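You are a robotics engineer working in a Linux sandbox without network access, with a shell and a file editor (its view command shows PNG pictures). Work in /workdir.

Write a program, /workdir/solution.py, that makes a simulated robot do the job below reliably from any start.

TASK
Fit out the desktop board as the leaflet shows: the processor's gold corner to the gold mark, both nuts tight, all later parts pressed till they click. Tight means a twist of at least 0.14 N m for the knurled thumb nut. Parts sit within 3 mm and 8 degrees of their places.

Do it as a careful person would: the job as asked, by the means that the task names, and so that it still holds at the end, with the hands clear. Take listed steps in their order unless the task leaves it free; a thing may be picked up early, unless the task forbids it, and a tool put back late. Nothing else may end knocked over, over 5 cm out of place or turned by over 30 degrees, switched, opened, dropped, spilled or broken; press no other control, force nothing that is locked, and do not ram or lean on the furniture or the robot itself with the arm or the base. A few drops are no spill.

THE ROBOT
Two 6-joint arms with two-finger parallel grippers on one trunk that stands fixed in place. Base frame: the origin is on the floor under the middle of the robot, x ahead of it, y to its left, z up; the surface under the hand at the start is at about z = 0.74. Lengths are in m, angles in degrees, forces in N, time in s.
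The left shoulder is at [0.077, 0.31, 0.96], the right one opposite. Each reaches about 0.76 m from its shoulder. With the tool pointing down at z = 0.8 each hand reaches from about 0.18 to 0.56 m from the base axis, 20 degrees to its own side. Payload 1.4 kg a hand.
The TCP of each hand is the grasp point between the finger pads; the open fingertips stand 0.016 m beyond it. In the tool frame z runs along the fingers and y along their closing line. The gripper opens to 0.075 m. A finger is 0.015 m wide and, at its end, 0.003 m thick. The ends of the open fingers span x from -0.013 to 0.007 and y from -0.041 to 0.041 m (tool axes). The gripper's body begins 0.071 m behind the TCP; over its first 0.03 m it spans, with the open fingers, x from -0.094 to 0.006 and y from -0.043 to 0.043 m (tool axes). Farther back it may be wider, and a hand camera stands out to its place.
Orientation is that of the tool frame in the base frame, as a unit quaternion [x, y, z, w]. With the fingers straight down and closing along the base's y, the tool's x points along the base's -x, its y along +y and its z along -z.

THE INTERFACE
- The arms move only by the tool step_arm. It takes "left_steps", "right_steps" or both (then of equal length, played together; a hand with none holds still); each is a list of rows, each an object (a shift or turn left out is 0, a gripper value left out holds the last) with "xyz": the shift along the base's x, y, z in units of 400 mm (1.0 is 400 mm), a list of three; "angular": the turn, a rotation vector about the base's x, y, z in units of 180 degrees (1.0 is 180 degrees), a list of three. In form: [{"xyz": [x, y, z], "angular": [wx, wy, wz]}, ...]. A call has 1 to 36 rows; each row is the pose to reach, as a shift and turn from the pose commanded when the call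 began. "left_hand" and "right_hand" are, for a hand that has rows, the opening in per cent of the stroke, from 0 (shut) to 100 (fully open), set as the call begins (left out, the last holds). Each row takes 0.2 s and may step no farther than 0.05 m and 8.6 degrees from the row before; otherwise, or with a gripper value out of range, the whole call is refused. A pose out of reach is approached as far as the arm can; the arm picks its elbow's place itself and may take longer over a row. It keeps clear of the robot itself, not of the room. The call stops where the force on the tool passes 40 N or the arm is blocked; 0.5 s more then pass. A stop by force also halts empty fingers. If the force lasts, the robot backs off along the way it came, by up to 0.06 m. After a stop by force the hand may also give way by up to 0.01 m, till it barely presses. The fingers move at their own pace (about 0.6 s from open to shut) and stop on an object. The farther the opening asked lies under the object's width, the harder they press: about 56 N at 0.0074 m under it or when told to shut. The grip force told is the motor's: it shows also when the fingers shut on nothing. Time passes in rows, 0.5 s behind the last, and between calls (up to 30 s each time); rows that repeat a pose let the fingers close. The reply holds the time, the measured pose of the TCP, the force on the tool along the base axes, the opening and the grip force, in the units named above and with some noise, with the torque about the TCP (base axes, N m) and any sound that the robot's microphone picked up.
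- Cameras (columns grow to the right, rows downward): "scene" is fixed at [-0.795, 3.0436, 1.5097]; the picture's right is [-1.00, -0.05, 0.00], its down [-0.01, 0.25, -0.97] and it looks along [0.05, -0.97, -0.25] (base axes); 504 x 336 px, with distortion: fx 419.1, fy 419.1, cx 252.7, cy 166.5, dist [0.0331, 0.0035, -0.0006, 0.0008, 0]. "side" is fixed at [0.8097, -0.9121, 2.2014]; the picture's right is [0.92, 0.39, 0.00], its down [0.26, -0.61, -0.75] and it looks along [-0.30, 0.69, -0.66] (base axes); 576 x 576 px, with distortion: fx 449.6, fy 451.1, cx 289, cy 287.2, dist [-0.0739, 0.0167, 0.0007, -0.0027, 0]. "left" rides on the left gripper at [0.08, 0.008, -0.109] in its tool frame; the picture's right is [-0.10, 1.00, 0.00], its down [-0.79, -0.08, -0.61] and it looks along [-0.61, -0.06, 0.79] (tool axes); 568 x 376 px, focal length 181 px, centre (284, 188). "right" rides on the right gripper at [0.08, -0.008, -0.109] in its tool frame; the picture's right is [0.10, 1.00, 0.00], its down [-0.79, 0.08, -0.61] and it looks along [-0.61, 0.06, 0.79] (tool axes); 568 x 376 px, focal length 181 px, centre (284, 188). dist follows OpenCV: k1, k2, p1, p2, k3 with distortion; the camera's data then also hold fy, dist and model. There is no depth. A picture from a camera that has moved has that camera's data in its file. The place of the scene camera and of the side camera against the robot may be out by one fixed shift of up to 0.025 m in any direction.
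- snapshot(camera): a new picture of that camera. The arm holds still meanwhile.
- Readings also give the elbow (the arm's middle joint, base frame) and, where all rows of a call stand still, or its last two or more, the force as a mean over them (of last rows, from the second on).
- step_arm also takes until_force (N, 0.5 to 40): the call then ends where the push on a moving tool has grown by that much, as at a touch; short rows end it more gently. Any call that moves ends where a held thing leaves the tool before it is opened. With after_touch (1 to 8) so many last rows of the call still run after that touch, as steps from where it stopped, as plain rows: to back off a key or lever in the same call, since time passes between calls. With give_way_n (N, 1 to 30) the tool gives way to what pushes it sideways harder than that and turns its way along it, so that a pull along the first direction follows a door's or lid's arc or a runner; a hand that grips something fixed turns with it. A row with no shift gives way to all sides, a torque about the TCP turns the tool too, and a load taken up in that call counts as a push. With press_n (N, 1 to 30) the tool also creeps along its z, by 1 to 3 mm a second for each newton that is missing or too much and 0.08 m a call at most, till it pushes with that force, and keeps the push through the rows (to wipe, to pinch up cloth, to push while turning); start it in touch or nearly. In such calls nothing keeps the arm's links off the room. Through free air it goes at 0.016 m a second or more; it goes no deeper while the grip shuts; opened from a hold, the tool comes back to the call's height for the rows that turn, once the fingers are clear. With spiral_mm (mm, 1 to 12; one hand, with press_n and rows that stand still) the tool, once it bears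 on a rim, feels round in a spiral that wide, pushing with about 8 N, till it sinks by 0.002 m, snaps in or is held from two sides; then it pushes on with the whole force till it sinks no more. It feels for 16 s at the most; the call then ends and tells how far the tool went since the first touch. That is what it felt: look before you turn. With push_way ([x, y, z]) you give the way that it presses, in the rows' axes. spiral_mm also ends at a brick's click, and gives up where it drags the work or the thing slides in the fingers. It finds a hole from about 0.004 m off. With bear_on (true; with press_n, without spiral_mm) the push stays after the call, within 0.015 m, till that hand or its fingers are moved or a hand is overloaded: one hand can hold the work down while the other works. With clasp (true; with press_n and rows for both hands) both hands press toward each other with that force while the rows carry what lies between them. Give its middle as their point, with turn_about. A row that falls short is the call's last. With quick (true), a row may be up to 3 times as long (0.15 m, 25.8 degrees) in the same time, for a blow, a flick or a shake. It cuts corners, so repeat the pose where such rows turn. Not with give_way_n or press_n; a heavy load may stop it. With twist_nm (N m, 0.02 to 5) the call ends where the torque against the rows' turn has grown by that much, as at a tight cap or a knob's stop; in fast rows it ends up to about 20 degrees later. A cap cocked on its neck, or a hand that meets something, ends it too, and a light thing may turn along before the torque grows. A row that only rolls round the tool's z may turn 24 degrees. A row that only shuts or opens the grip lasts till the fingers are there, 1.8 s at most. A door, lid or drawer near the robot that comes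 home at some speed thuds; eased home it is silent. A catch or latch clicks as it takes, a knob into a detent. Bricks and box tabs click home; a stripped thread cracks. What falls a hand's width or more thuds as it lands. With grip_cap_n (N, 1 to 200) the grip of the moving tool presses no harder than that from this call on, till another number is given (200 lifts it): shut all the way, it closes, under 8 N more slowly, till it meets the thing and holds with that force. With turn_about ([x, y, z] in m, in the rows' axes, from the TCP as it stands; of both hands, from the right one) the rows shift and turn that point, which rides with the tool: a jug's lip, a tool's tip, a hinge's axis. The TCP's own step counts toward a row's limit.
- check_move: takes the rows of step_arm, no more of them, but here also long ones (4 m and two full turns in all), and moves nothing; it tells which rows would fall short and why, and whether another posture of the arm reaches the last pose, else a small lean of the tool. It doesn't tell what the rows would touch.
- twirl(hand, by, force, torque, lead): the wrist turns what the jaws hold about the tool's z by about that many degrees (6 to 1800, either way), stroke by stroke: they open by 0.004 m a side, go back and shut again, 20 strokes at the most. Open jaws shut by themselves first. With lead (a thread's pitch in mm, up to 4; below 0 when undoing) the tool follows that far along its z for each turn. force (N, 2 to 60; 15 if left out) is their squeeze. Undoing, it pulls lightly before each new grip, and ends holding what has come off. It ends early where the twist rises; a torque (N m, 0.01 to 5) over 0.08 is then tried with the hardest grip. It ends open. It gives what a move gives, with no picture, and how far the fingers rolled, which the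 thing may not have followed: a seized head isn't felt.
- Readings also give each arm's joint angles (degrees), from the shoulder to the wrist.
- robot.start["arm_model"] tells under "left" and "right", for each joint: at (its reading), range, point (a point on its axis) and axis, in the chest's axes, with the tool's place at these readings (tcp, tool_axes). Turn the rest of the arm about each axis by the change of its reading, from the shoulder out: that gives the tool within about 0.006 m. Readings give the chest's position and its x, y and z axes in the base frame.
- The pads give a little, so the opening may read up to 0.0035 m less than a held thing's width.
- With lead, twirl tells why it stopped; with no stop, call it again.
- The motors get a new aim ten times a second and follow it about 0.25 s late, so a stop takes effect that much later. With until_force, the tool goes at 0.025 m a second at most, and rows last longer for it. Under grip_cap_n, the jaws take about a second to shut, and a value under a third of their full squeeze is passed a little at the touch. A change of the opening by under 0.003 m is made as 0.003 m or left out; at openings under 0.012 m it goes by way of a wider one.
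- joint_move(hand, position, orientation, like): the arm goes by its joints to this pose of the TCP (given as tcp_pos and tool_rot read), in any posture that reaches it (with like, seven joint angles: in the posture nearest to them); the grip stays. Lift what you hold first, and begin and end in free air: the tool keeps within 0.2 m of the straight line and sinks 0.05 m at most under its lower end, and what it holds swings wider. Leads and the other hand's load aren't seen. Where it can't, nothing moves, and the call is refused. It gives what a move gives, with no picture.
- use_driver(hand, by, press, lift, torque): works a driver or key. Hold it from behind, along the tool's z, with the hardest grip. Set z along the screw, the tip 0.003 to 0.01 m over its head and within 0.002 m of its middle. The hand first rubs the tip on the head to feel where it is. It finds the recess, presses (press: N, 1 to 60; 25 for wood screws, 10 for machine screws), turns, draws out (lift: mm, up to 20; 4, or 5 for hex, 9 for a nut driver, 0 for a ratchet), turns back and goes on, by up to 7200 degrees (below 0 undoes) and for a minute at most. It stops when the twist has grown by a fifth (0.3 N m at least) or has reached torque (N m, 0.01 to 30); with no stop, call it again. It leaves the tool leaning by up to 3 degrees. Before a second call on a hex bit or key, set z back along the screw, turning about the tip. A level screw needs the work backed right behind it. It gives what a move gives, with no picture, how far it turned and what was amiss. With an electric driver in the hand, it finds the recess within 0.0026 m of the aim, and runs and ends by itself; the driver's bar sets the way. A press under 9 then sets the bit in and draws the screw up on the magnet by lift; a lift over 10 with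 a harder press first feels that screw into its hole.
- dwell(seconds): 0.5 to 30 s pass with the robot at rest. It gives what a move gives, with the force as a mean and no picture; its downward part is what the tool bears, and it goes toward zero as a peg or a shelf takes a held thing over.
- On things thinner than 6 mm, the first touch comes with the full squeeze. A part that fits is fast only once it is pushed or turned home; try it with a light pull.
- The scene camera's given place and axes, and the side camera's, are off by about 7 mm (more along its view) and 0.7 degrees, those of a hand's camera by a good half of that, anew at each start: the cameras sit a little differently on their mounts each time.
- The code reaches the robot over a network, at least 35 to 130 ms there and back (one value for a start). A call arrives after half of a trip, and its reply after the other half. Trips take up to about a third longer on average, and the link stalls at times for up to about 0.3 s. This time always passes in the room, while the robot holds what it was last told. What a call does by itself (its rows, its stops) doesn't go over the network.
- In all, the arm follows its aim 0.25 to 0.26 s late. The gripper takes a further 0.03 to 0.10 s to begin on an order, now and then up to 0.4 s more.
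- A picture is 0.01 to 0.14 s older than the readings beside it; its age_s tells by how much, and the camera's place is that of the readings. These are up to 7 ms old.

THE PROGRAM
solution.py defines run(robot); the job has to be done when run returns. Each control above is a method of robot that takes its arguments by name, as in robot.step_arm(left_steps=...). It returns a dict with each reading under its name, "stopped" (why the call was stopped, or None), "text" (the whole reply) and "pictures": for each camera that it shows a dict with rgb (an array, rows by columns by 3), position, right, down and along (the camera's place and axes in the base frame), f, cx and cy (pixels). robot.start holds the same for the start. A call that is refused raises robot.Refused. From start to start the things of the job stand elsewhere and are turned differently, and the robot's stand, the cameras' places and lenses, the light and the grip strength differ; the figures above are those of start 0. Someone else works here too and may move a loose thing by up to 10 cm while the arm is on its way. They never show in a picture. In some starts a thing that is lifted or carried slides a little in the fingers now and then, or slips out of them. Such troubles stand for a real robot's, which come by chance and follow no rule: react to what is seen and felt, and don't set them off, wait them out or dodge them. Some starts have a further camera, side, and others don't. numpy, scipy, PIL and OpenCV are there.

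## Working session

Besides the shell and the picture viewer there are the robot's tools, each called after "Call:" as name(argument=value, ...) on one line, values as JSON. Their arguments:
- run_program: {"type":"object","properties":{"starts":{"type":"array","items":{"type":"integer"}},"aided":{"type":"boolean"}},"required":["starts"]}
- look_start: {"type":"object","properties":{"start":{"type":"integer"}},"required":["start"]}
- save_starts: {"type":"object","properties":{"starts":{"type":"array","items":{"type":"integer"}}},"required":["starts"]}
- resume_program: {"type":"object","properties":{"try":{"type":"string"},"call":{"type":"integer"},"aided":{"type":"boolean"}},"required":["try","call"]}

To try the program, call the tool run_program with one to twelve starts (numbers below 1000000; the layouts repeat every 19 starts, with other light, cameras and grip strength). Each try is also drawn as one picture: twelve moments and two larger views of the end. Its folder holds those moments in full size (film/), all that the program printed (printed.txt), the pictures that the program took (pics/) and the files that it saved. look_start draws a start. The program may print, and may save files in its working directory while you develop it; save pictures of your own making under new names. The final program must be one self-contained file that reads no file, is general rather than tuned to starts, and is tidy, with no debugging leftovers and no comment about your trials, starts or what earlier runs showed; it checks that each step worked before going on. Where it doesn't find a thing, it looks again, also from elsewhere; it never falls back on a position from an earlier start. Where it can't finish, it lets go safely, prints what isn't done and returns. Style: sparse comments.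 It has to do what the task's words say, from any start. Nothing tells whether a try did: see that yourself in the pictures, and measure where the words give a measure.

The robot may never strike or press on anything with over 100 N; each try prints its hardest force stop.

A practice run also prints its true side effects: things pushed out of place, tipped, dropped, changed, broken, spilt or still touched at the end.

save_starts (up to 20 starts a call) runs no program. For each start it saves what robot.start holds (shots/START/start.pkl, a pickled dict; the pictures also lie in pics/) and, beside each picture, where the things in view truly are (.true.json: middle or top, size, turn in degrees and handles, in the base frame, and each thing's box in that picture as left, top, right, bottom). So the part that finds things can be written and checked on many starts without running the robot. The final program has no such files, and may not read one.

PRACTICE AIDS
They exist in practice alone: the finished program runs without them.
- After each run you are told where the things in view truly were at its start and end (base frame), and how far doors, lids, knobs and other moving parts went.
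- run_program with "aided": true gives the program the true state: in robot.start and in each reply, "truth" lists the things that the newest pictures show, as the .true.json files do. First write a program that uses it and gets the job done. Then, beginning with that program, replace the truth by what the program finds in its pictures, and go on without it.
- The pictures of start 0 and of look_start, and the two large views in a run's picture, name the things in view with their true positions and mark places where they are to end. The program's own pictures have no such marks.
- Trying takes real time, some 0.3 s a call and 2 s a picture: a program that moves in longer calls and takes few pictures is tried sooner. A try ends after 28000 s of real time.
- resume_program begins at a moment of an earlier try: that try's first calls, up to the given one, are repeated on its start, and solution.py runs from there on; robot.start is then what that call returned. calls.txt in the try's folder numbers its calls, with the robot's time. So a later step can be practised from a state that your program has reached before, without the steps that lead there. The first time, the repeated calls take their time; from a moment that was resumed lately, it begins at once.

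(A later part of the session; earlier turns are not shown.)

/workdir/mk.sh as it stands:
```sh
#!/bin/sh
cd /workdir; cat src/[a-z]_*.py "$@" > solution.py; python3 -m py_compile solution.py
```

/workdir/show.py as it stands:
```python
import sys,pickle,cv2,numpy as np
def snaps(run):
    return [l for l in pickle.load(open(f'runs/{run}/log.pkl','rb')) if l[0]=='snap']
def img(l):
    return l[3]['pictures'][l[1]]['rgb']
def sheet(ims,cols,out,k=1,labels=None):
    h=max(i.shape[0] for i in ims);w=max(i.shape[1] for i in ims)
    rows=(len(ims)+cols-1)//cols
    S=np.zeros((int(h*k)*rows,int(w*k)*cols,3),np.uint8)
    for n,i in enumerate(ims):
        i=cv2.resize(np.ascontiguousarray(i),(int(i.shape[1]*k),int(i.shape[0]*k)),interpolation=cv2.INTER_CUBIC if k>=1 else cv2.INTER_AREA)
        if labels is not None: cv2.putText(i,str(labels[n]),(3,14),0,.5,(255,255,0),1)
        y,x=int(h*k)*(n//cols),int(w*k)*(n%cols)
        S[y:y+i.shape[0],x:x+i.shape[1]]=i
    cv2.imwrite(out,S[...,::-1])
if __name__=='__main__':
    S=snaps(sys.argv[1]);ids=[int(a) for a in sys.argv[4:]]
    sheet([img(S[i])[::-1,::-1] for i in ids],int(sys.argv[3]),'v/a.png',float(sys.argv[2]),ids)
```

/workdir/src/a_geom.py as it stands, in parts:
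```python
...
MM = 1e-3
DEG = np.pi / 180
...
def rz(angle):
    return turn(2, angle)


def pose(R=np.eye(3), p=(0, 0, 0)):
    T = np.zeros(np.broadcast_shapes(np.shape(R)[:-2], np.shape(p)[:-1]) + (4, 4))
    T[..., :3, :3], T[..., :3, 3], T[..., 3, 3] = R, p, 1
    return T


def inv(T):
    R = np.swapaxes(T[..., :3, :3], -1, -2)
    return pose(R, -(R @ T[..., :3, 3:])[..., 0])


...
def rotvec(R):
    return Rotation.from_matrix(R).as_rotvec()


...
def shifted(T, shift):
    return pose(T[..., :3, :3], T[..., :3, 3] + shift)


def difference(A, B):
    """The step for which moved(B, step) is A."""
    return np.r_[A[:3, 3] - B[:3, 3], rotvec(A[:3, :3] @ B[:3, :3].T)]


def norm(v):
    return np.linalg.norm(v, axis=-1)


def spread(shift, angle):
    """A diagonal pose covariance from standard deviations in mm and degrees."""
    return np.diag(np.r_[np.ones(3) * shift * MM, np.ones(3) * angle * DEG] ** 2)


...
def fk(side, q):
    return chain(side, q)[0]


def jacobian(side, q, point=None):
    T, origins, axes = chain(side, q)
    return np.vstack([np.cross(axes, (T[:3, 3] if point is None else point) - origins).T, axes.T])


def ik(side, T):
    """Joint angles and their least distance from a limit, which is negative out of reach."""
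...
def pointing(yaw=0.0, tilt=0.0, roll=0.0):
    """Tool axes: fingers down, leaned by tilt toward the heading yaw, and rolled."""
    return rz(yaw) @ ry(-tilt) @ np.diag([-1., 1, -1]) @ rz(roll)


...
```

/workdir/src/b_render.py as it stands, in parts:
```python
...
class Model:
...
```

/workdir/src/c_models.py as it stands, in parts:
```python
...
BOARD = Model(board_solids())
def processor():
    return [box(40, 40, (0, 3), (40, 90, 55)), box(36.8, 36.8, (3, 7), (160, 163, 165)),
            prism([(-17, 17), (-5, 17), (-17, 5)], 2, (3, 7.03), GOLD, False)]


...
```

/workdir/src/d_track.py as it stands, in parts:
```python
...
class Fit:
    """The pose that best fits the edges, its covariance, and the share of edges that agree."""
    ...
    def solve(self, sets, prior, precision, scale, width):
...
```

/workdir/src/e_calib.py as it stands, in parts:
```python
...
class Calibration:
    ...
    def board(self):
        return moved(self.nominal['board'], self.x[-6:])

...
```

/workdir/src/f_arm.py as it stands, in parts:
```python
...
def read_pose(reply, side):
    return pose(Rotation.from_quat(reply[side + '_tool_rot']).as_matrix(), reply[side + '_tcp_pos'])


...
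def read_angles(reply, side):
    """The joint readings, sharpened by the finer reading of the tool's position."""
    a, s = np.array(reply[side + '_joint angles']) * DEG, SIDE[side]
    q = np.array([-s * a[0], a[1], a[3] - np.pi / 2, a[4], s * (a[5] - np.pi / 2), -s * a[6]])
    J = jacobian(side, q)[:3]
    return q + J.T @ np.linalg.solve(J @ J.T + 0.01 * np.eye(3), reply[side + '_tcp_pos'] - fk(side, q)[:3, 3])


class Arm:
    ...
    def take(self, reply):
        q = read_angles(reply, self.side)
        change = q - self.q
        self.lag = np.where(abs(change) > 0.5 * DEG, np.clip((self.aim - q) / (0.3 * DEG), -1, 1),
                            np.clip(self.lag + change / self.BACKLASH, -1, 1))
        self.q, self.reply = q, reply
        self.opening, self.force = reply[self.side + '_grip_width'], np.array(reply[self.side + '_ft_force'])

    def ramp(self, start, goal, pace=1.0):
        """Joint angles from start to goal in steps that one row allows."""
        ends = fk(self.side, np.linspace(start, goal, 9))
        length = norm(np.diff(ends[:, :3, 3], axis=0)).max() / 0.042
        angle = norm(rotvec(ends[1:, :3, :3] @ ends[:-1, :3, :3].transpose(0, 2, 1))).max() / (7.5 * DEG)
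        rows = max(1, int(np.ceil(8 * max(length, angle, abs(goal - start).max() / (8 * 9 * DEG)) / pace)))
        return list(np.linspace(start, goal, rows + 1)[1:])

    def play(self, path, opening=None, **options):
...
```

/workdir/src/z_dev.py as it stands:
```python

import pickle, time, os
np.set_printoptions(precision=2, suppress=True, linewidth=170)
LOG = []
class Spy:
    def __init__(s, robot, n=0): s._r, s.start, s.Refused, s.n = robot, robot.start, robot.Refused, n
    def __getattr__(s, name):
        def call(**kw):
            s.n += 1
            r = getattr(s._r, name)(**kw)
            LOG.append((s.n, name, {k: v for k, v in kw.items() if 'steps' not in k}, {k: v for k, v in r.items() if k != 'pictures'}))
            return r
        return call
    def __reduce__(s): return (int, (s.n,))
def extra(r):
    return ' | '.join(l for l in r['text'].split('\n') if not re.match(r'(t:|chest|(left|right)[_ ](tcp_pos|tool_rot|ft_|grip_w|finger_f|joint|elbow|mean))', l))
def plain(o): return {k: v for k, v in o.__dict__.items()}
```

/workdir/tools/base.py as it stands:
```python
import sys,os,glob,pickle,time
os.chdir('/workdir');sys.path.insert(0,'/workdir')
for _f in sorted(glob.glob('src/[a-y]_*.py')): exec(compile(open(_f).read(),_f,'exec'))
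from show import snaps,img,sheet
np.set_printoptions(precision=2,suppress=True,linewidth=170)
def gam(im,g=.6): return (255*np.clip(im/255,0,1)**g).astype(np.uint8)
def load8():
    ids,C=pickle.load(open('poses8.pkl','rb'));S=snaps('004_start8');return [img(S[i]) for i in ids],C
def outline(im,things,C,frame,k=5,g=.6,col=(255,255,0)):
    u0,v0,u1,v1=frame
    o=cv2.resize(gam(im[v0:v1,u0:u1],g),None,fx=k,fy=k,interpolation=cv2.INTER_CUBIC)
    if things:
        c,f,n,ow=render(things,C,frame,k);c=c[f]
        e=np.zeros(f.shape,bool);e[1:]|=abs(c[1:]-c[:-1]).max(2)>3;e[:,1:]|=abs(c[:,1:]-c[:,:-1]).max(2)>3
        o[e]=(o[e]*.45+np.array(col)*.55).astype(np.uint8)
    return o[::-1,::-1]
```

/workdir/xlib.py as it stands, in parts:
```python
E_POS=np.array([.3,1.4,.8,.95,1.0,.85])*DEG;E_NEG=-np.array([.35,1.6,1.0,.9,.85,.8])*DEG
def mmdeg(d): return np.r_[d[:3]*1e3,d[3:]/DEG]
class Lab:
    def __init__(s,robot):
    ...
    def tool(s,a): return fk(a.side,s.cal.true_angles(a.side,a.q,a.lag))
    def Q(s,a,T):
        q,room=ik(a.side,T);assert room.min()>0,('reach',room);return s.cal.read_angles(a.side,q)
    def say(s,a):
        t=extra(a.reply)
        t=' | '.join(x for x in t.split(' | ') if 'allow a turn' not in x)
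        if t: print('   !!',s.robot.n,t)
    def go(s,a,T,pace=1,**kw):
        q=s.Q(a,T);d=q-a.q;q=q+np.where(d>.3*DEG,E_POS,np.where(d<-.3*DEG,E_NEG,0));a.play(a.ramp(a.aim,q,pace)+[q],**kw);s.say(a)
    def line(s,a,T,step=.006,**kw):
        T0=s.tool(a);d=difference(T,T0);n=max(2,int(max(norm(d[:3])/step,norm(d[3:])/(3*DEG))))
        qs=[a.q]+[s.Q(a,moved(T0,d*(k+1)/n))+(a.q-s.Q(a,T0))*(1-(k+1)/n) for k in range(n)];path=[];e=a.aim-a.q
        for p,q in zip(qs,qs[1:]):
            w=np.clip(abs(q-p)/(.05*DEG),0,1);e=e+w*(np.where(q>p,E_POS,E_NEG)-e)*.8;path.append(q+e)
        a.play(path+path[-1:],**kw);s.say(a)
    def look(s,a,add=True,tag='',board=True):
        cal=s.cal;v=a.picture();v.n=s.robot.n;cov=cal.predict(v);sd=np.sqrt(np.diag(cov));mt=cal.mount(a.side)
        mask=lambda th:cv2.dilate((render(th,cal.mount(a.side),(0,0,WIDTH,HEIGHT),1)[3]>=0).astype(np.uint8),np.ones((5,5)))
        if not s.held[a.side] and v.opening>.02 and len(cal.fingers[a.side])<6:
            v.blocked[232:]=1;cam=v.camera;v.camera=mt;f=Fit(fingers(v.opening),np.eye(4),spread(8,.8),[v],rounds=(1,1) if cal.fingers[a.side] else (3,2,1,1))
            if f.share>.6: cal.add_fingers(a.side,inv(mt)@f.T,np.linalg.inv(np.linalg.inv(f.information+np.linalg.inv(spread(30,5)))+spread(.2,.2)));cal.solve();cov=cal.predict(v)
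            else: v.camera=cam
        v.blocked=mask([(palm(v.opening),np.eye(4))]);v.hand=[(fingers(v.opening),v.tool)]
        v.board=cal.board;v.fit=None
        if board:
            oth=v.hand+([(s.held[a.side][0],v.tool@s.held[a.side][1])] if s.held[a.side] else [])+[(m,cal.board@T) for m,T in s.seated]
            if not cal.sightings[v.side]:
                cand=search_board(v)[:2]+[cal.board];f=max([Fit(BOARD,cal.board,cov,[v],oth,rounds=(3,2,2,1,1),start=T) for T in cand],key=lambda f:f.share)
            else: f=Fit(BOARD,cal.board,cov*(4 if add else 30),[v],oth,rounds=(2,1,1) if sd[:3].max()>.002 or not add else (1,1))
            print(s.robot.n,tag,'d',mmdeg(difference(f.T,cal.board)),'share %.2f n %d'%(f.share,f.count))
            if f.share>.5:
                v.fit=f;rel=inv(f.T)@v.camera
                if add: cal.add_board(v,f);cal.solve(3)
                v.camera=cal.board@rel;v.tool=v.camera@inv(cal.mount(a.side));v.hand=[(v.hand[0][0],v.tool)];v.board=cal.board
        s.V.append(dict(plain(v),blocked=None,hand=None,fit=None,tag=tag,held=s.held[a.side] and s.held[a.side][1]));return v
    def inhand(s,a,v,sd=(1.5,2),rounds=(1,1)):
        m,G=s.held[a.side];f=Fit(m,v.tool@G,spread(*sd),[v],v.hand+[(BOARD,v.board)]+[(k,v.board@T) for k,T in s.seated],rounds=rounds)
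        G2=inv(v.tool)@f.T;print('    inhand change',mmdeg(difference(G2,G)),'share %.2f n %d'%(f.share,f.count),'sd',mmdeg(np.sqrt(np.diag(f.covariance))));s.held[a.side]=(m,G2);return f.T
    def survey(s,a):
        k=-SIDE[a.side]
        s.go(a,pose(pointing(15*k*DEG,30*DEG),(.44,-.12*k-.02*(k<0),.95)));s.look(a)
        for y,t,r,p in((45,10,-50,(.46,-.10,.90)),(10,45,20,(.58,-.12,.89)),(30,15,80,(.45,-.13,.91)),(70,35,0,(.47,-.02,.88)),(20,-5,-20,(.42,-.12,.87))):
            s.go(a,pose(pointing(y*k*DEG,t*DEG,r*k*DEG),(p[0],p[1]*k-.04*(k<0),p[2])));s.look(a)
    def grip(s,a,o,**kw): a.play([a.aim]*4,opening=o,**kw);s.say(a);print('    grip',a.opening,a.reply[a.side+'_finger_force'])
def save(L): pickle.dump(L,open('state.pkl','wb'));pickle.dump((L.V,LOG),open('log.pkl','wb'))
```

View /workdir/v/a.png

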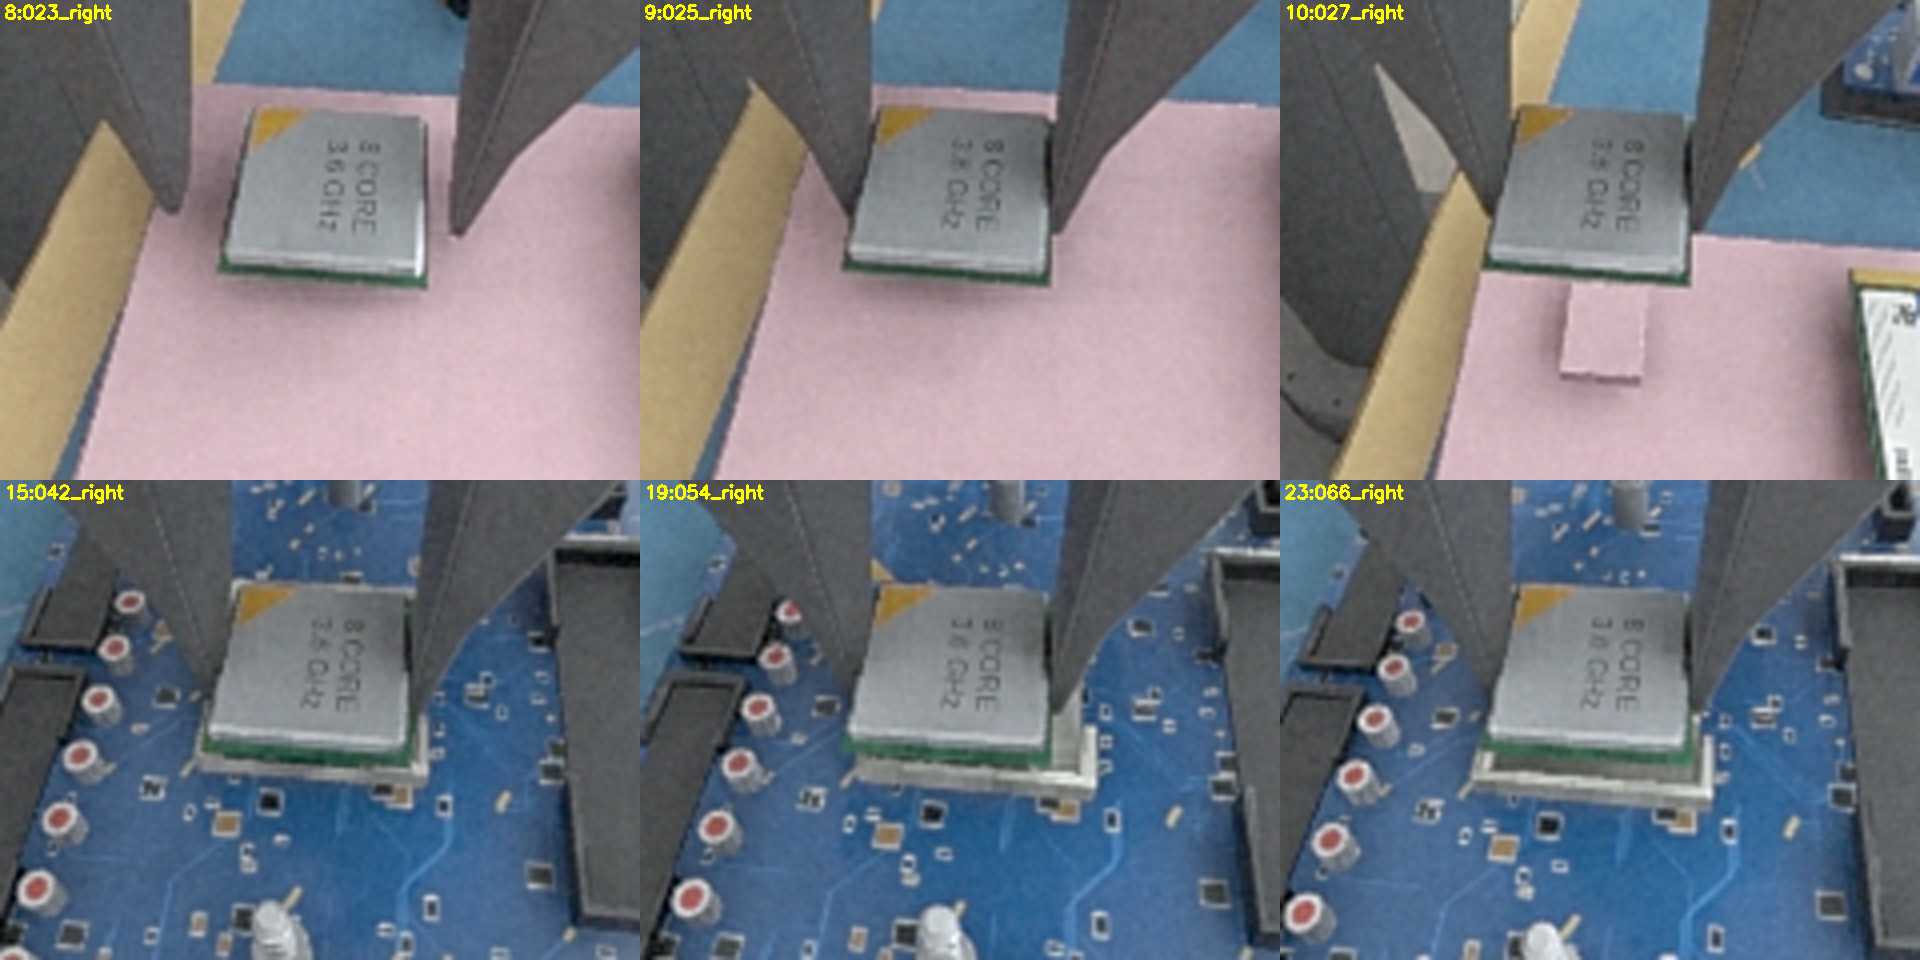

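```bash
cd /workdir && wc runs/005_start8/printed.txt runs/006_start8/printed.txt && grep -v '^ *$' runs/005_start8/printed.txt | cut -c1-330 | head -60
```

```text
   0    0    0 runs/005_start8/printed.txt
  12  192 1196 runs/006_start8/printed.txt
  12  192 1196 total
```

```bash
cd /workdir && grep -n -A45 'def run' runs/005_start8/solution.py | cut -c1-220; cat t9.py t10.py
```

```text
134:def run(robot):
135-    A = {s: Arm(robot, s) for s in SIDE}
136-    L, R = A['left'], A['right']
137-    L.goto(pose(ori(0, 0), (0.3, 0.3, 0.97)))
138-    R.goto(pose(ori(0, 0), (0.4, -0.05, 0.9)))
139-    L.goto(pose(ori(-90, 45), (0.36, 0.15, 1.03)))
140-    L.snap()
141-    L.goto(pose(ori(-90, 55), (0.33, 0.12, 1.06)))
142-    L.snap()
143-    L.goto(pose(ori(-90, 50), (0.38, 0.15, 1.0)))
144-    L.snap()
145-    for yaw in (45, 90, -45):
146-        R.goto(pose(ori(yaw, 0), (0.4, -0.08, 0.9)))
147-        L.snap()
148-    R.goto(pose(ori(-45, 0), (0.4, -0.08, 0.9)), hand=0); L.snap()
149-    R.goto(pose(ori(0, 0), (0.4, -0.05, 0.9)), hand=0); L.snap(); R.snap()
150-    for h in (20, 40, 60, 80, 100):
151-        R.goto(R.T, hand=h); R.snap()
152-    L.goto(pose(ori(0, 0), (0.3, 0.35, 0.97)))
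153-    # friction
154-    for T in (pose(ori(0, 5), (0.46, -0.1, 0.84)), pose(ori(0, 35), (0.62, -0.15, 0.86))):
155-        R.goto(T)
156-        q0 = R.q.copy()
157-        amp = np.radians([0.8, 3.2, 3.2, 3.2, 1.2, 1.2]) * [1, 1, -1, 1, 1, 1]
158-        LOG.append(('mark', 'ramp'))
159-        for t in np.r_[np.linspace(0, 1, 9), np.linspace(1, -1, 25), np.linspace(-1, 1, 25)]:
160-            R.play([fk('right', q0 + amp * t)])
161-        LOG.append(('mark', 'dither'))
162-        for k in range(6):
163-            q1 = q0 + np.radians(np.random.RandomState(k).uniform(-2, 2, 6))
164-            seq = [1, 1, -.85, -.85, .7, .7, -.55, -.55, .4, .4, -.25, -.25, 0, 0]
165-            R.play([fk('right', q1 + amp * t) for t in np.interp(np.arange(28) / 2, np.arange(14), seq)])
166-    pickle.dump(LOG, open('log.pkl', 'wb'))
from sfm import *
S=snaps('005_start8')
ims=[]
for i,b in((1,(130,140,330,330)),(2,(170,120,370,310)),(4,(170,110,370,300)),(7,(170,120,370,310))):
    im=img(S[i])[::-1,::-1][b[1]:b[3],b[0]:b[2]]
    ims.append(np.clip((im/255.)**.6*290,0,255).astype(np.uint8))
sheet(ims,4,'v/a.png',2.3)
L=pickle.load(open('runs/005_start8/log.pkl','rb'))
k=[i for i,l in enumerate(L) if l[0]=='mark']
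def qm(r,side): return ik(side,read_pose(r,side))
X=[]
for a,b in((k[0],k[1]),(k[2],k[3])):
  q0=ik('right',L[a+1][2])
  for l in L[a+1:b:2]:
    qc=ik('right',l[2]);q=read_q(l[3],'right')
    print(np.degrees(qc-q0).round(1),np.degrees(q-q0).round(1),np.degrees(qc-q).round(1),l[3]['right_ft_force'])
  for l in L[b+1:b+7]:
    print('dither',np.degrees(ik('right',l[2])-read_q(l[3],'right')).round(1),(read_pose(l[3],'right')-l[2])[:3,3]*1e3)
from sfm import *
L=pickle.load(open('runs/006_start8/log.pkl','rb'))
prev=None
for l in L:
    if l[0]=='mark':
        if l[1]=='cam':break
        print('\n',l,end=': ');j=l[2];continue
    r=l[3];T=read_pose(r,'right')
    if len(l)>4:
        _,fr=fk('right',read_q(r,'right'),True);v=np.cross(fr[j][1],T[:3,3]-fr[j][0]);d=(T-prev)[:3,3]*1e3
        a=d@v/np.linalg.norm(v)
        print(f'{l[4]:.2f}>{a:.1f}({np.sqrt(max(0,d@d-a*a)):.1f})',end=' ')
    prev=T
```

```bash
cd /workdir && cat > t25.py <<'E'
exec(open('tools/base.py').read())
L=pickle.load(open('runs/005_start8/log.pkl','rb'))
k=[i for i,l in enumerate(L) if l[0]=='mark']
import PIL.Image,PIL.ImageDraw
im=PIL.Image.new('RGB',(1800,700),'white');D=PIL.ImageDraw.Draw(im)
for n,(a,b) in enumerate(((k[0],k[1]),(k[2],k[3]))):
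  qc=np.array([ik('right',l[2])[0] for l in L[a+1:b]]);q=np.array([read_angles(l[3],'right') for l in L[a+1:b]]);q0=qc[0].copy();qc=(qc-q0)/DEG;q=(q-q0)/DEG
  for j in range(6):
    s=130/abs(qc[:,j]).max();f=lambda u,v:(150+300*j+u*s,175+350*n-v*s)
    D.line([f(-9,-9)[0]*0+150+300*j-130,175+350*n+130,150+300*j+130,175+350*n-130],'gray');D.line([f(u,v) for u,v in zip(qc[:,j],q[:,j])],'blue')
    for u,v in zip(qc[:,j],q[:,j]): x,y=f(u,v);D.ellipse((x-2,y-2,x+2,y+2),'red')
    D.text((300*j+10,350*n+10),'J%d +-%.1f'%(j+1,abs(qc[:,j]).max()),'black')
  for l in L[b+1:b+7]:
    print('dither',(ik('right',l[2])[0]-read_angles(l[3],'right'))/DEG,(read_pose(l[3],'right')-l[2])[:3,3]*1e3)
im.save('v/a.png')
E
python3 t25.py; python3 t10.py | cut -c1-260
```

```text
dither [ 0.03 -0.19 -0.12  0.17 -0.09  0.18] [-0.31 -0.29 -1.92]
dither [ 0.05 -0.37 -0.36 -0.23 -0.02  0.16] [-3.08 -1.95 -4.24]
dither [-0.02 -0.13  0.03 -0.31 -0.14  0.01] [-1.58 -0.06 -0.75]
dither [ 0.06 -0.4  -0.48  0.22 -0.05 -0.02] [-2.02 -1.24 -4.93]
dither [-0.01  0.13 -0.37  0.12  0.1  -0.04] [-0.94 -0.68 -0.57]
dither [-0.02 -0.09  0.38 -0.14  0.05  0.04] [1.06 0.42 0.83]
dither [-0.01 -0.14 -0.02 -0.17 -0.18  0.17] [-1.11  0.21 -1.73]
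dither [ 0.05 -0.02  0.23 -0.49 -0.09  0.16] [-0.82 -0.64  0.3 ]
dither [-0.05 -0.56  0.23 -0.27  0.02  0.02] [-0.98  0.14 -4.59]
dither [-0.01 -0.29 -0.01 -0.14 -0.1  -0.02] [-1.18  0.06 -3.16]
dither [ 0.08 -0.1  -0.23  0.01 -0.07 -0.04] [-1.01 -0.94 -2.34]
dither [ 0.03 -0.05 -0.13 -0.19 -0.03  0.13] [-1.33 -0.65 -1.57]

 ('mark', 'pulse', 0, 1): 0.40>0.1(0.1) 0.50>-0.1(0.0) 0.60>0.5(0.1) 0.70>-0.2(0.1) 0.80>-0.1(0.1) 0.90>0.2(0.0) 1.00>-0.3(0.1) 1.10>0.4(0.1) 1.20>0.5(0.3) 
 ('mark', 'pulse', 0, -1): -0.40>-0.8(0.3) -0.50>-0.1(0.0) -0.60>0.3(0.1) -0.70>-0.1(0.1) -0.80>-0.1(0.1) -0.90>-0.8(0.1) -1.00>-0.3(0.1) -1.10>0.0(0.1) -1.20>-0.5(0.2) 
 ('mark', 'pulse', 1, 1): 1.40>0.1(0.4) 1.65>0.1(0.3) 1.90>-0.0(0.3) 2.15>0.0(0.1) 2.40>0.1(0.3) 2.65>0.5(0.4) 2.90>0.5(0.1) 3.15>4.2(0.5) 3.40>4.3(0.5) 
 ('mark', 'pulse', 1, -1): -1.40>-0.1(0.3) -1.65>0.0(0.0) -1.90>-0.1(0.2) -2.15>-0.0(0.4) -2.40>0.0(0.9) -2.65>-0.7(0.5) -2.90>-1.1(0.2) -3.15>-1.4(0.2) -3.40>-0.2(1.0) 
 ('mark', 'pulse', 2, 1): 1.00>0.0(0.1) 1.25>-0.0(0.7) 1.50>0.2(0.2) 1.75>0.2(0.0) 2.00>-0.1(0.2) 2.25>5.2(0.2) 2.50>4.6(0.0) 2.75>5.3(0.2) 3.00>10.9(0.5) 
 ('mark', 'pulse', 2, -1): -1.00>-2.4(0.4) -1.25>-0.1(0.4) -1.50>0.0(0.1) -1.75>-0.0(0.2) -2.00>0.0(0.1) -2.25>-1.1(0.3) -2.50>-2.2(0.2) -2.75>-5.8(0.3) -3.00>-4.1(0.5) 
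 ('mark', 'pulse', 3, 1): 1.00>1.5(1.0) 1.25>1.0(0.4) 1.50>1.4(0.2) 1.75>0.9(0.2) 2.00>2.0(0.5) 2.25>2.7(0.1) 2.50>3.2(0.6) 2.75>3.3(1.1) 3.00>4.4(0.5) 
 ('mark', 'pulse', 3, -1): -1.00>-1.0(0.3) -1.25>-0.8(0.4) -1.50>-0.2(0.2) -1.75>-0.0(0.1) -2.00>-1.8(0.4) -2.25>-1.3(0.5) -2.50>-2.4(0.1) -2.75>-2.2(0.2) -3.00>-2.5(1.0) 
 ('mark', 'pulse', 4, 1): 0.70>0.0(1.0) 0.85>-0.4(0.2) 1.00>-0.3(0.2) 1.15>0.7(0.3) 1.30>0.5(0.1) 1.45>0.4(0.1) 1.60>0.1(0.2) 1.75>0.2(0.0) 1.90>-0.0(0.1) 
 ('mark', 'pulse', 4, -1): -0.70>0.1(0.0) -0.85>0.1(0.0) -1.00>-0.0(0.1) -1.15>-0.2(0.1) -1.30>-0.1(0.1) -1.45>0.1(0.0) -1.60>-0.1(0.1) -1.75>-1.3(0.2) -1.90>-0.0(0.1) 
 ('mark', 'pulse', 5, 1): 0.50>0.1(0.1) 0.65>0.0(0.0) 0.80>0.7(0.4) 0.95>0.0(0.1) 1.10>-0.4(0.1) 1.25>0.4(0.1) 1.40>-0.1(0.0) 1.55>0.0(0.1) 1.70>0.2(0.0) 
 ('mark', 'pulse', 5, -1): -0.50>0.0(0.0) -0.65>0.2(0.0) -0.80>-0.1(0.1) -0.95>-0.1(0.1) -1.10>0.3(0.1) -1.25>-0.6(0.2) -1.40>0.1(0.1) -1.55>-0.4(0.0) -1.70>0.0(0.2) 
```

View /workdir/v/a.png

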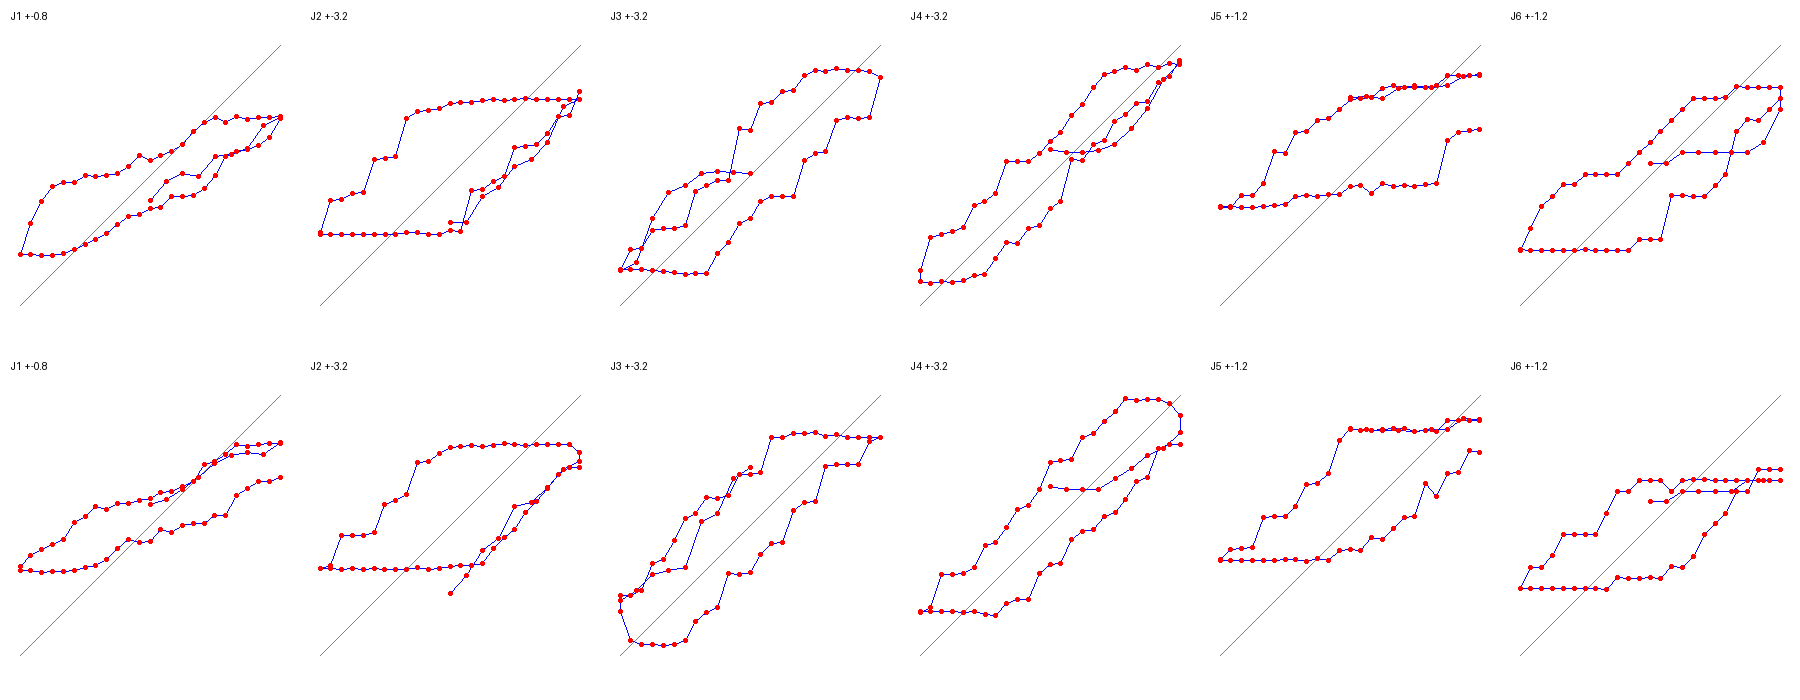

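```bash
cd /workdir && cat >> src/z_dev.py <<'E'
import sys,types
def _register():
    m=sys.modules['sol']=types.ModuleType('sol');m.__dict__.update(globals())
    for c in list(globals().values()):
        if isinstance(c,type) and c.__module__==__name__: c.__module__='sol'
        if isinstance(c,types.FunctionType) and c.__module__==__name__: c.__module__='sol'
def dump(o,name): _register();pickle.dump(o,open(name,'wb'))
def undump(name): _register();return pickle.load(open(name,'rb'))
def mmdeg(d): return np.r_[d[:3]*1e3,d[3:]/DEG]
E
cat >> tools/base.py <<'E'
sys.modules['sol']=sys.modules['__main__']
def mmdeg(d): return np.r_[d[:3]*1e3,d[3:]/DEG]
E
python3 - <<'E'
s=open('/workdir/xlib.py').read()
s=s.replace("def mmdeg(d): return np.r_[d[:3]*1e3,d[3:]/DEG]\n","KP=np.array([66,66,66,30,9,9.]);MID=(E_POS+E_NEG)/2\n")
s=s[:s.index('    def inhand')]+'''    def inhand(s,a,v,sd=(1.5,2),rounds=(1,1)):
        m,G=s.held[a.side];A=np.kron(np.eye(2),v.tool[:3,:3]);cov=A@spread(np.array([1,.3,1])*sd[0],np.array([.3,1,.3])*sd[1])@A.T
        f=Fit(m,v.tool@G,cov,[v],v.hand+[(BOARD,v.board)]+[(k,v.board@T) for k,T in s.seated],rounds=rounds)
        G2=inv(v.tool)@f.T;v.note='inhand %s sh %.2f'%(mmdeg(difference(G2,G)),f.share);s.held[a.side]=(m,G2);return f.T
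    def drive(s,a,path,**kw):
        full=[];last=a.aim
        for q in path: full+=a.ramp(last,q);last=q
        a.play(full,**kw);s.say(a)
    def hover(s,a,qg,up,which=np.ones(6,bool),sg=np.array([1,1,1,-1,1,1]),amount=np.array([1,2.5,2,2,1.5,1.5])*DEG):
        """run-up to qg with joint 2 held back by up; returns the miss"""
        if not hasattr(a,'e'): a.e=np.where(sg>0,E_POS,E_NEG)
        g=qg-np.array([0,up,0,0,0,0]);back=np.where(sg>0,E_NEG,E_POS)
        if not which[2]: amount=amount*[1,0,1,1,1,1]
        rest=a.q+MID*0;p0=np.where(which,g-sg*amount+back,rest);p1=np.where(which,g-sg*amount+a.e,rest);p2=np.where(which,g+a.e,rest)
        s.drive(a,[p0,p0]+list(np.linspace(p1,p2,6))+[p2]);miss=g-a.q;a.e=a.e+.5*np.where(which,miss,0);return miss
    def lateral(s,a,qg,point):
        J=jacobian(a.side,qg,point);d=J@(a.q-qg);return d-J[:,1]*d[2]/J[2,1]
    def approach(s,a,T,point,up=.012,tol=.0005,tries=5,qg=None):
        qg=s.Q(a,T) if qg is None else qg;J=jacobian(a.side,qg,point);up=up/abs(J[2,1]);which=np.ones(6,bool);goal=qg.copy();out=[]
        for k in range(tries):
            s.hover(a,goal,up,which);d=s.lateral(a,qg,point);out.append(mmdeg(d)[:2].round(1).tolist())
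            if norm(d[:2])<tol: break
            A=(J-np.outer(J[:,1],J[2]/J[2,1]))[:2,3:5];dq=-np.linalg.solve(A,d[:2]);which=np.zeros(6,bool);which[3:5]=norm(A.T)*abs(dq)>tol*.6
            goal=a.q.copy();goal[3:5]+=dq
        print('    approach',out,'rot',(d[3:]/DEG).round(1),'height %.1f'%((J@(a.q-qg))[2]*1e3));return qg
    def descend(s,a,qg,over=0,step=.3*DEG):
        q=a.q.copy();e=E_POS[1];path=[]
        for x in np.r_[np.arange(q[1],qg[1]+over,step),qg[1]+over]: p=q.copy();p[1]=x+e;path.append(p)
        s.drive(a,path+path[-1:])
    def push(s,a,q,F,point,rows=4,M=(0,0,0),**kw):
        J=jacobian(a.side,q,point);e=J.T@np.r_[F,M]/KP;s.drive(a,list(np.linspace(a.aim,q+e,rows+1)[1:])+[q+e]*2,**kw)
'''+s[s.index('    def survey'):s.index('def save')]+'''def save(L,name='state'): V=L.V;L.V=[];dump(L,name+'.pkl');L.V=V;dump((V,LOG),'log.pkl');print('saved',name,L.robot.n)
def resume(robot,path):
    L=undump(path);L.robot=Spy(robot,L.robot)
    for a in L.arms.values(): a.robot=L.robot
    return L
'''
s=s.replace("print(s.robot.n,tag,'d',","(print if not tag or f.share<.55 else lambda *a:0)(s.robot.n,tag,'d',")
open('/workdir/xlib.py','w').write(s)
E
cat > x2.py <<'E'
def run(robot):
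    robot=Spy(robot);L=Lab(robot);R=L.arms['right'];A=L.arms['left'];cal=L.cal
    try:
        L.go(A,pose(pointing(20*DEG),(.3,.42,.98)));L.survey(R)
        cpu=Model(processor());P=pose(rz(6*DEG),(.324,-.253,.753));G=pose(pointing(90*DEG),(0,0,.0146+.002))
        for h,r in((.07,(4,3,2,1,1)),(.022,(2,1,1))):
            L.go(R,shifted(P@G,h*Z),opening=.06);v=L.look(R,False,board=h>.05)
            f=Fit(cpu,P,np.diag(np.r_[.01,.01,.002,.005,.005,.1]**2),[v],v.hand,rounds=r);P=f.T;print('cpu',P[:3,3]*1e3,rotvec(P[:3,:3])/DEG,f.share,f.count)
        qg=L.approach(R,P@G,P[:3,3],.012,.001);L.descend(R,qg,-.15*DEG)
        for k in range(4):
            v=L.look(R,False,board=False);f=Fit(cpu,P,spread(2,.5),[v],v.hand,rounds=(1,1));d=difference(v.tool,f.T@G);print('at grasp',mmdeg(difference(f.T,P)),mmdeg(d),f.share)
            if d[2]<.0007: break
            L.drive(R,[R.aim+np.array([0,d[2]/.3*.7,0,0,0,0])]*2)
        L.grip(R,0);L.held['right']=(cpu,inv(v.tool)@f.T);L.held['right'][1][1,3]=0;v=L.look(R,False,board=False);L.inhand(R,v,(2,4),rounds=(2,1,1));print(v.note)
        L.go(R,shifted(L.tool(R),.06*Z),.5);v=L.look(R,False,board=False);L.inhand(R,v);print(v.note,mmdeg(difference(inv(L.held['right'][1]),G)))
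        seat=lambda d:cal.board@pose(p=(-.048+d[0]*MM,-.015+d[1]*MM,.003+d[2]*MM))
        aim=lambda d:seat(d)@inv(L.held['right'][1])
        def where(tag,add=True):
            v=L.look(R,add,tag);T=L.inhand(R,v,(.5,1));d=difference(inv(v.board)@T,pose(p=(-.048,-.015,.003)));print(robot.n,' >>',tag,mmdeg(d),'F',R.force,v.note);return v,T
        L.go(R,aim((0,0,70)));where('high');save(L,'held')
        for k,off in enumerate([(0,0),(0,0),(.8,0),(0,-.8),(-1.5,0),(0,1.5),(1,1),(3,0),(-2,-2),(2,-3),(-1,1)]):
            print('=== trial',off);p=seat((0,0,3))[:3,3];qg=L.approach(R,aim((*off,3)),p,.010,.003);v,T=where('hover')
            J=jacobian('right',R.q,T[:3,3]);dq=np.linalg.solve(J,difference(seat((*off,3)),T)*[1,1,1,0,0,0]);print('   dq',dq/DEG)
            qg=R.q+dq;d=L.lateral(R,qg,p)
            if norm(d[:2])>.0004:
              for t in range(5):
                J=jacobian('right',qg,p);Am=(J-np.outer(J[:,1],J[2]/J[2,1]))[:2,3:5];dq=-np.linalg.solve(Am,d[:2]);which=np.zeros(6,bool);which[3:5]=norm(Am.T)*abs(dq)>.00025
                goal=R.q.copy();goal[3:5]+=dq;m=L.hover(R,goal,0,which);d=L.lateral(R,qg,p);print('    fine',which*1,m/DEG,mmdeg(d)[:2])
                if norm(d[:2])<.0004: break
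              where('hover2')
            L.descend(R,qg,.8*DEG);where('down',False)
            if k<7:
                L.push(R,R.q+[0,1.4*DEG,0,0,0,0],(0,0,-10),p);where('press',False)
            else:
                t=R.reply['t'];R.play([R.aim]*3,press_n=8,spiral_mm=[6,6,10,4][k-7],push_way=[0,0,-1]);L.say(R);print('time',R.reply['t']-t);where('spiral',False)
                R.aim=R.q;R.play(R.ramp(R.aim,L.Q(R,aim((0,0,90))),.5));print('lifted',mmdeg(difference(fk('right',R.q),fk('right',R.aim))))
                T=fk('right',R.aim);R.take(robot.joint_move(hand='right',position=list(T[:3,3]),orientation=list(Rotation.from_matrix(T[:3,:3]).as_quat())));L.say(R);print('resync',mmdeg(difference(fk('right',R.q),T)))
            L.go(R,aim((0,0,25)),.5)
    finally: save(L)
E
./mk.sh xlib.py x2.py
```

```text
(no output)
```

Call:
run_program(starts=[8])

```text
start 8: the program ran to its end; ended at 345 s after 174 calls; force stops 0; side effects: desktop processor is still touched; picture: runs/009_start8/film.png
truly, at the start (base frame, m): desktop processor middle [0.324, -0.253, 0.756], turned -84.0 degrees; socket frame middle [0.344, -0.379, 0.757], turned -84.0 degrees; finned cooler middle [0.536, -0.275, 0.757], turned -92.0 degrees; knurled thumb nut middle [0.686, -0.194, 0.752], turned 50.0 degrees; knurled thumb nut middle [0.69, -0.238, 0.752], turned -10.0 degrees; cooler fan middle [0.623, -0.277, 0.747], turned 28.0 degrees; red memory stick middle [0.388, 0.341, 0.763], turned -90.0 degrees; red memory stick middle [0.388, 0.295, 0.763], turned -90.0 degrees; stick drive middle [0.405, -0.261, 0.755], turned -84.0 degrees; drive heat sink middle [0.42, -0.37, 0.758], turned -84.0 degrees; long heat sink middle [0.566, -0.425, 0.747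], turned 40.0 degrees; long heat sink middle [0.326, 0.063, 0.747], turned -1.0 degrees; square heat sink middle [0.556, 0.361, 0.752], turned 0.0 degrees; twin fan video card middle [0.601, 0.261, 0.781], turned -90.0 degrees; fast network card middle [0.401, 0.151, 0.748], turned 60.0 degrees; wireless module middle [0.421, 0.391, 0.744], turned -159.0 degrees
truly, at the end (base frame, m): desktop processor middle [0.459, -0.038, 0.781], turned -89.0 degrees; socket frame middle [0.344, -0.379, 0.757], turned -84.0 degrees; finned cooler middle [0.536, -0.275, 0.757], turned -92.0 degrees; knurled thumb nut middle [0.686, -0.194, 0.752], turned 50.0 degrees; knurled thumb nut middle [0.69, -0.238, 0.752], turned -10.0 degrees; cooler fan middle [0.623, -0.277, 0.747], turned 28.0 degrees; red memory stick middle [0.388, 0.341, 0.763], turned -90.0 degrees; red memory stick middle [0.388, 0.295, 0.763], turned -90.0 degrees; stick drive middle [0.405, -0.261, 0.755], turned -84.0 degrees; drive heat sink middle [0.42, -0.37, 0.758], turned -84.0 degrees; long heat sink middle [0.566, -0.425, 0.747], turned 40.0 degrees; long heat sink middle [0.326, 0.063, 0.747], turned -1.0 degrees; square heat sink middle [0.556, 0.361, 0.752], turned 0.0 degrees; twin fan video card middle [0.601, 0.261, 0.781], turned -90.0 degrees; fast network card middle [0.401, 0.151, 0.748], turned 60.0 degrees; wireless module middle [0.421, 0.391, 0.744], turned -159.0 degrees
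.88
lifted [-15.77 -15.74 -47.52  -2.77   4.07  -0.27]
resync [ -2.68  -4.07 -19.81  -0.91   1.5   -0.  ]
=== trial (2, -3)
    approach [[0.8, -0.6]] rot [ 0.3 -0.3  0.1] height 11.5
145  >> hover [ 7.68 -0.97 14.97 -1.3  -1.49 -0.01] F [1.  0.6 3.1] inhand [-0.54 -0.02  0.12 -0.09  2.32 -0.01] sh 0.88
   dq [ 0.2  -0.37  3.6  -3.26 -0.03  0.2 ]
    fine [0 0 0 1 1 0] [ 0.11  0.03  0.01 -0.27  0.21  0.1 ] [-0.01 -2.01]
    fine [0 0 0 1 1 0] [ 0.01  0.01  0.02 -0.73  0.02  0.  ] [-2.57 -1.88]
    fine [0 0 0 1 0 0] [ 0.01  0.   -0.03  0.25  0.15 -0.  ] [1.12 0.05]
    fine [0 0 0 1 1 0] [ 0.06 -0.    0.02  0.04 -0.03  0.  ] [ 0.45 -0.14]
    fine [0 0 0 1 1 0] [ 0.09  0.01 -0.01 -0.45 -0.19 -0.  ] [-1.65 -1.23]
151  >> hover2 [ 2.4   0.36 14.56 -1.25 -0.05  0.05] F [-3.3 -1.6  0.1] inhand [-0.07  0.06 -0.03 -0.07  0.51  0.13] sh 0.93
153  >> down [ 1.82 -0.13 12.11 -1.7   0.21  0.08] F [-1.1 -0.5  3.1] inhand [ 0.07 -0.   -0.02 -0.03  0.28 -0.03] sh 0.93
   !! 154 the right tool went since the first touch: [0.0002, 0.0, 0.0003]
time 18.80000000000001
155  >> spiral [ 1.17 -0.79  4.17  2.92  0.09  0.23] F [ 3.9  4.7 10.3] inhand [ 0.56  0.13  0.06 -0.06 -3.02  0.26] sh 0.89
lifted [ -9.03 -16.15 -47.7   -1.95   3.04   0.03]
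resync [  1.06  -3.65 -17.92  -0.54   0.94   0.22]
=== trial (-1, 1)
    approach [[2.8, 2.0], [-0.2, -1.2]] rot [-0. -0.  0.] height 9.9
161  >> hover [ 2.29  2.92 12.9  -1.78 -1.13  0.07] F [ 0.2 -0.2 -0.2] inhand [-0.52 -0.05 -0.1  -0.    2.47 -0.16] sh 0.91
   dq [ 0.05 -0.03  2.46 -2.43 -0.01  0.05]
    fine [0 0 0 0 1 0] [-0.02  0.   -0.01 -0.02  0.22 -0.  ] [ 0.18 -0.52]
    fine [0 0 0 0 1 0] [ 0.01 -0.03 -0.26 -0.02  0.06  0.  ] [-0.86 -0.94]
    fine [0 0 0 1 1 0] [ 0.02 -0.01  0.03 -0.39 -0.1  -0.  ] [-1.39 -0.78]
    fine [0 0 0 1 0 0] [ 0.06  0.01 -0.02  0.12 -0.06 -0.01] [ 0.51 -0.02]
    fine [0 0 0 1 1 0] [-0.04 -0.    0.03  0.12  0.11  0.01] [0.56 0.37]
167  >> hover2 [ 2.69  4.17 11.73 -1.85 -1.24  0.24] F [2.5 2.1 0.1] inhand [-0.06 -0.03  0.03 -0.01  0.37 -0.12] sh 0.90
169  >> down [ 0.37  2.7   4.49 -2.17 -0.58  0.35] F [-3.9 -2.4  1.5] inhand [ 0.1   0.01 -0.19 -0.03 -0.09 -0.1 ] sh 0.91
   !! 170 the right tool went since the first touch: [0.0001, 0.0004, -0.0002]
time 18.5
171  >> spiral [ 0.29  2.74  4.28 -2.8  -0.29  0.79] F [ 4.7  4.1 11.9] inhand [ 0.12  0.01 -0.12 -0.02  0.05  0.05] sh 0.90
lifted [ -7.    -4.79 -46.26  -1.83   1.74   0.12]
resync [ -2.1   -1.42 -18.85  -1.1    0.86   0.1 ]
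saved state 174
```

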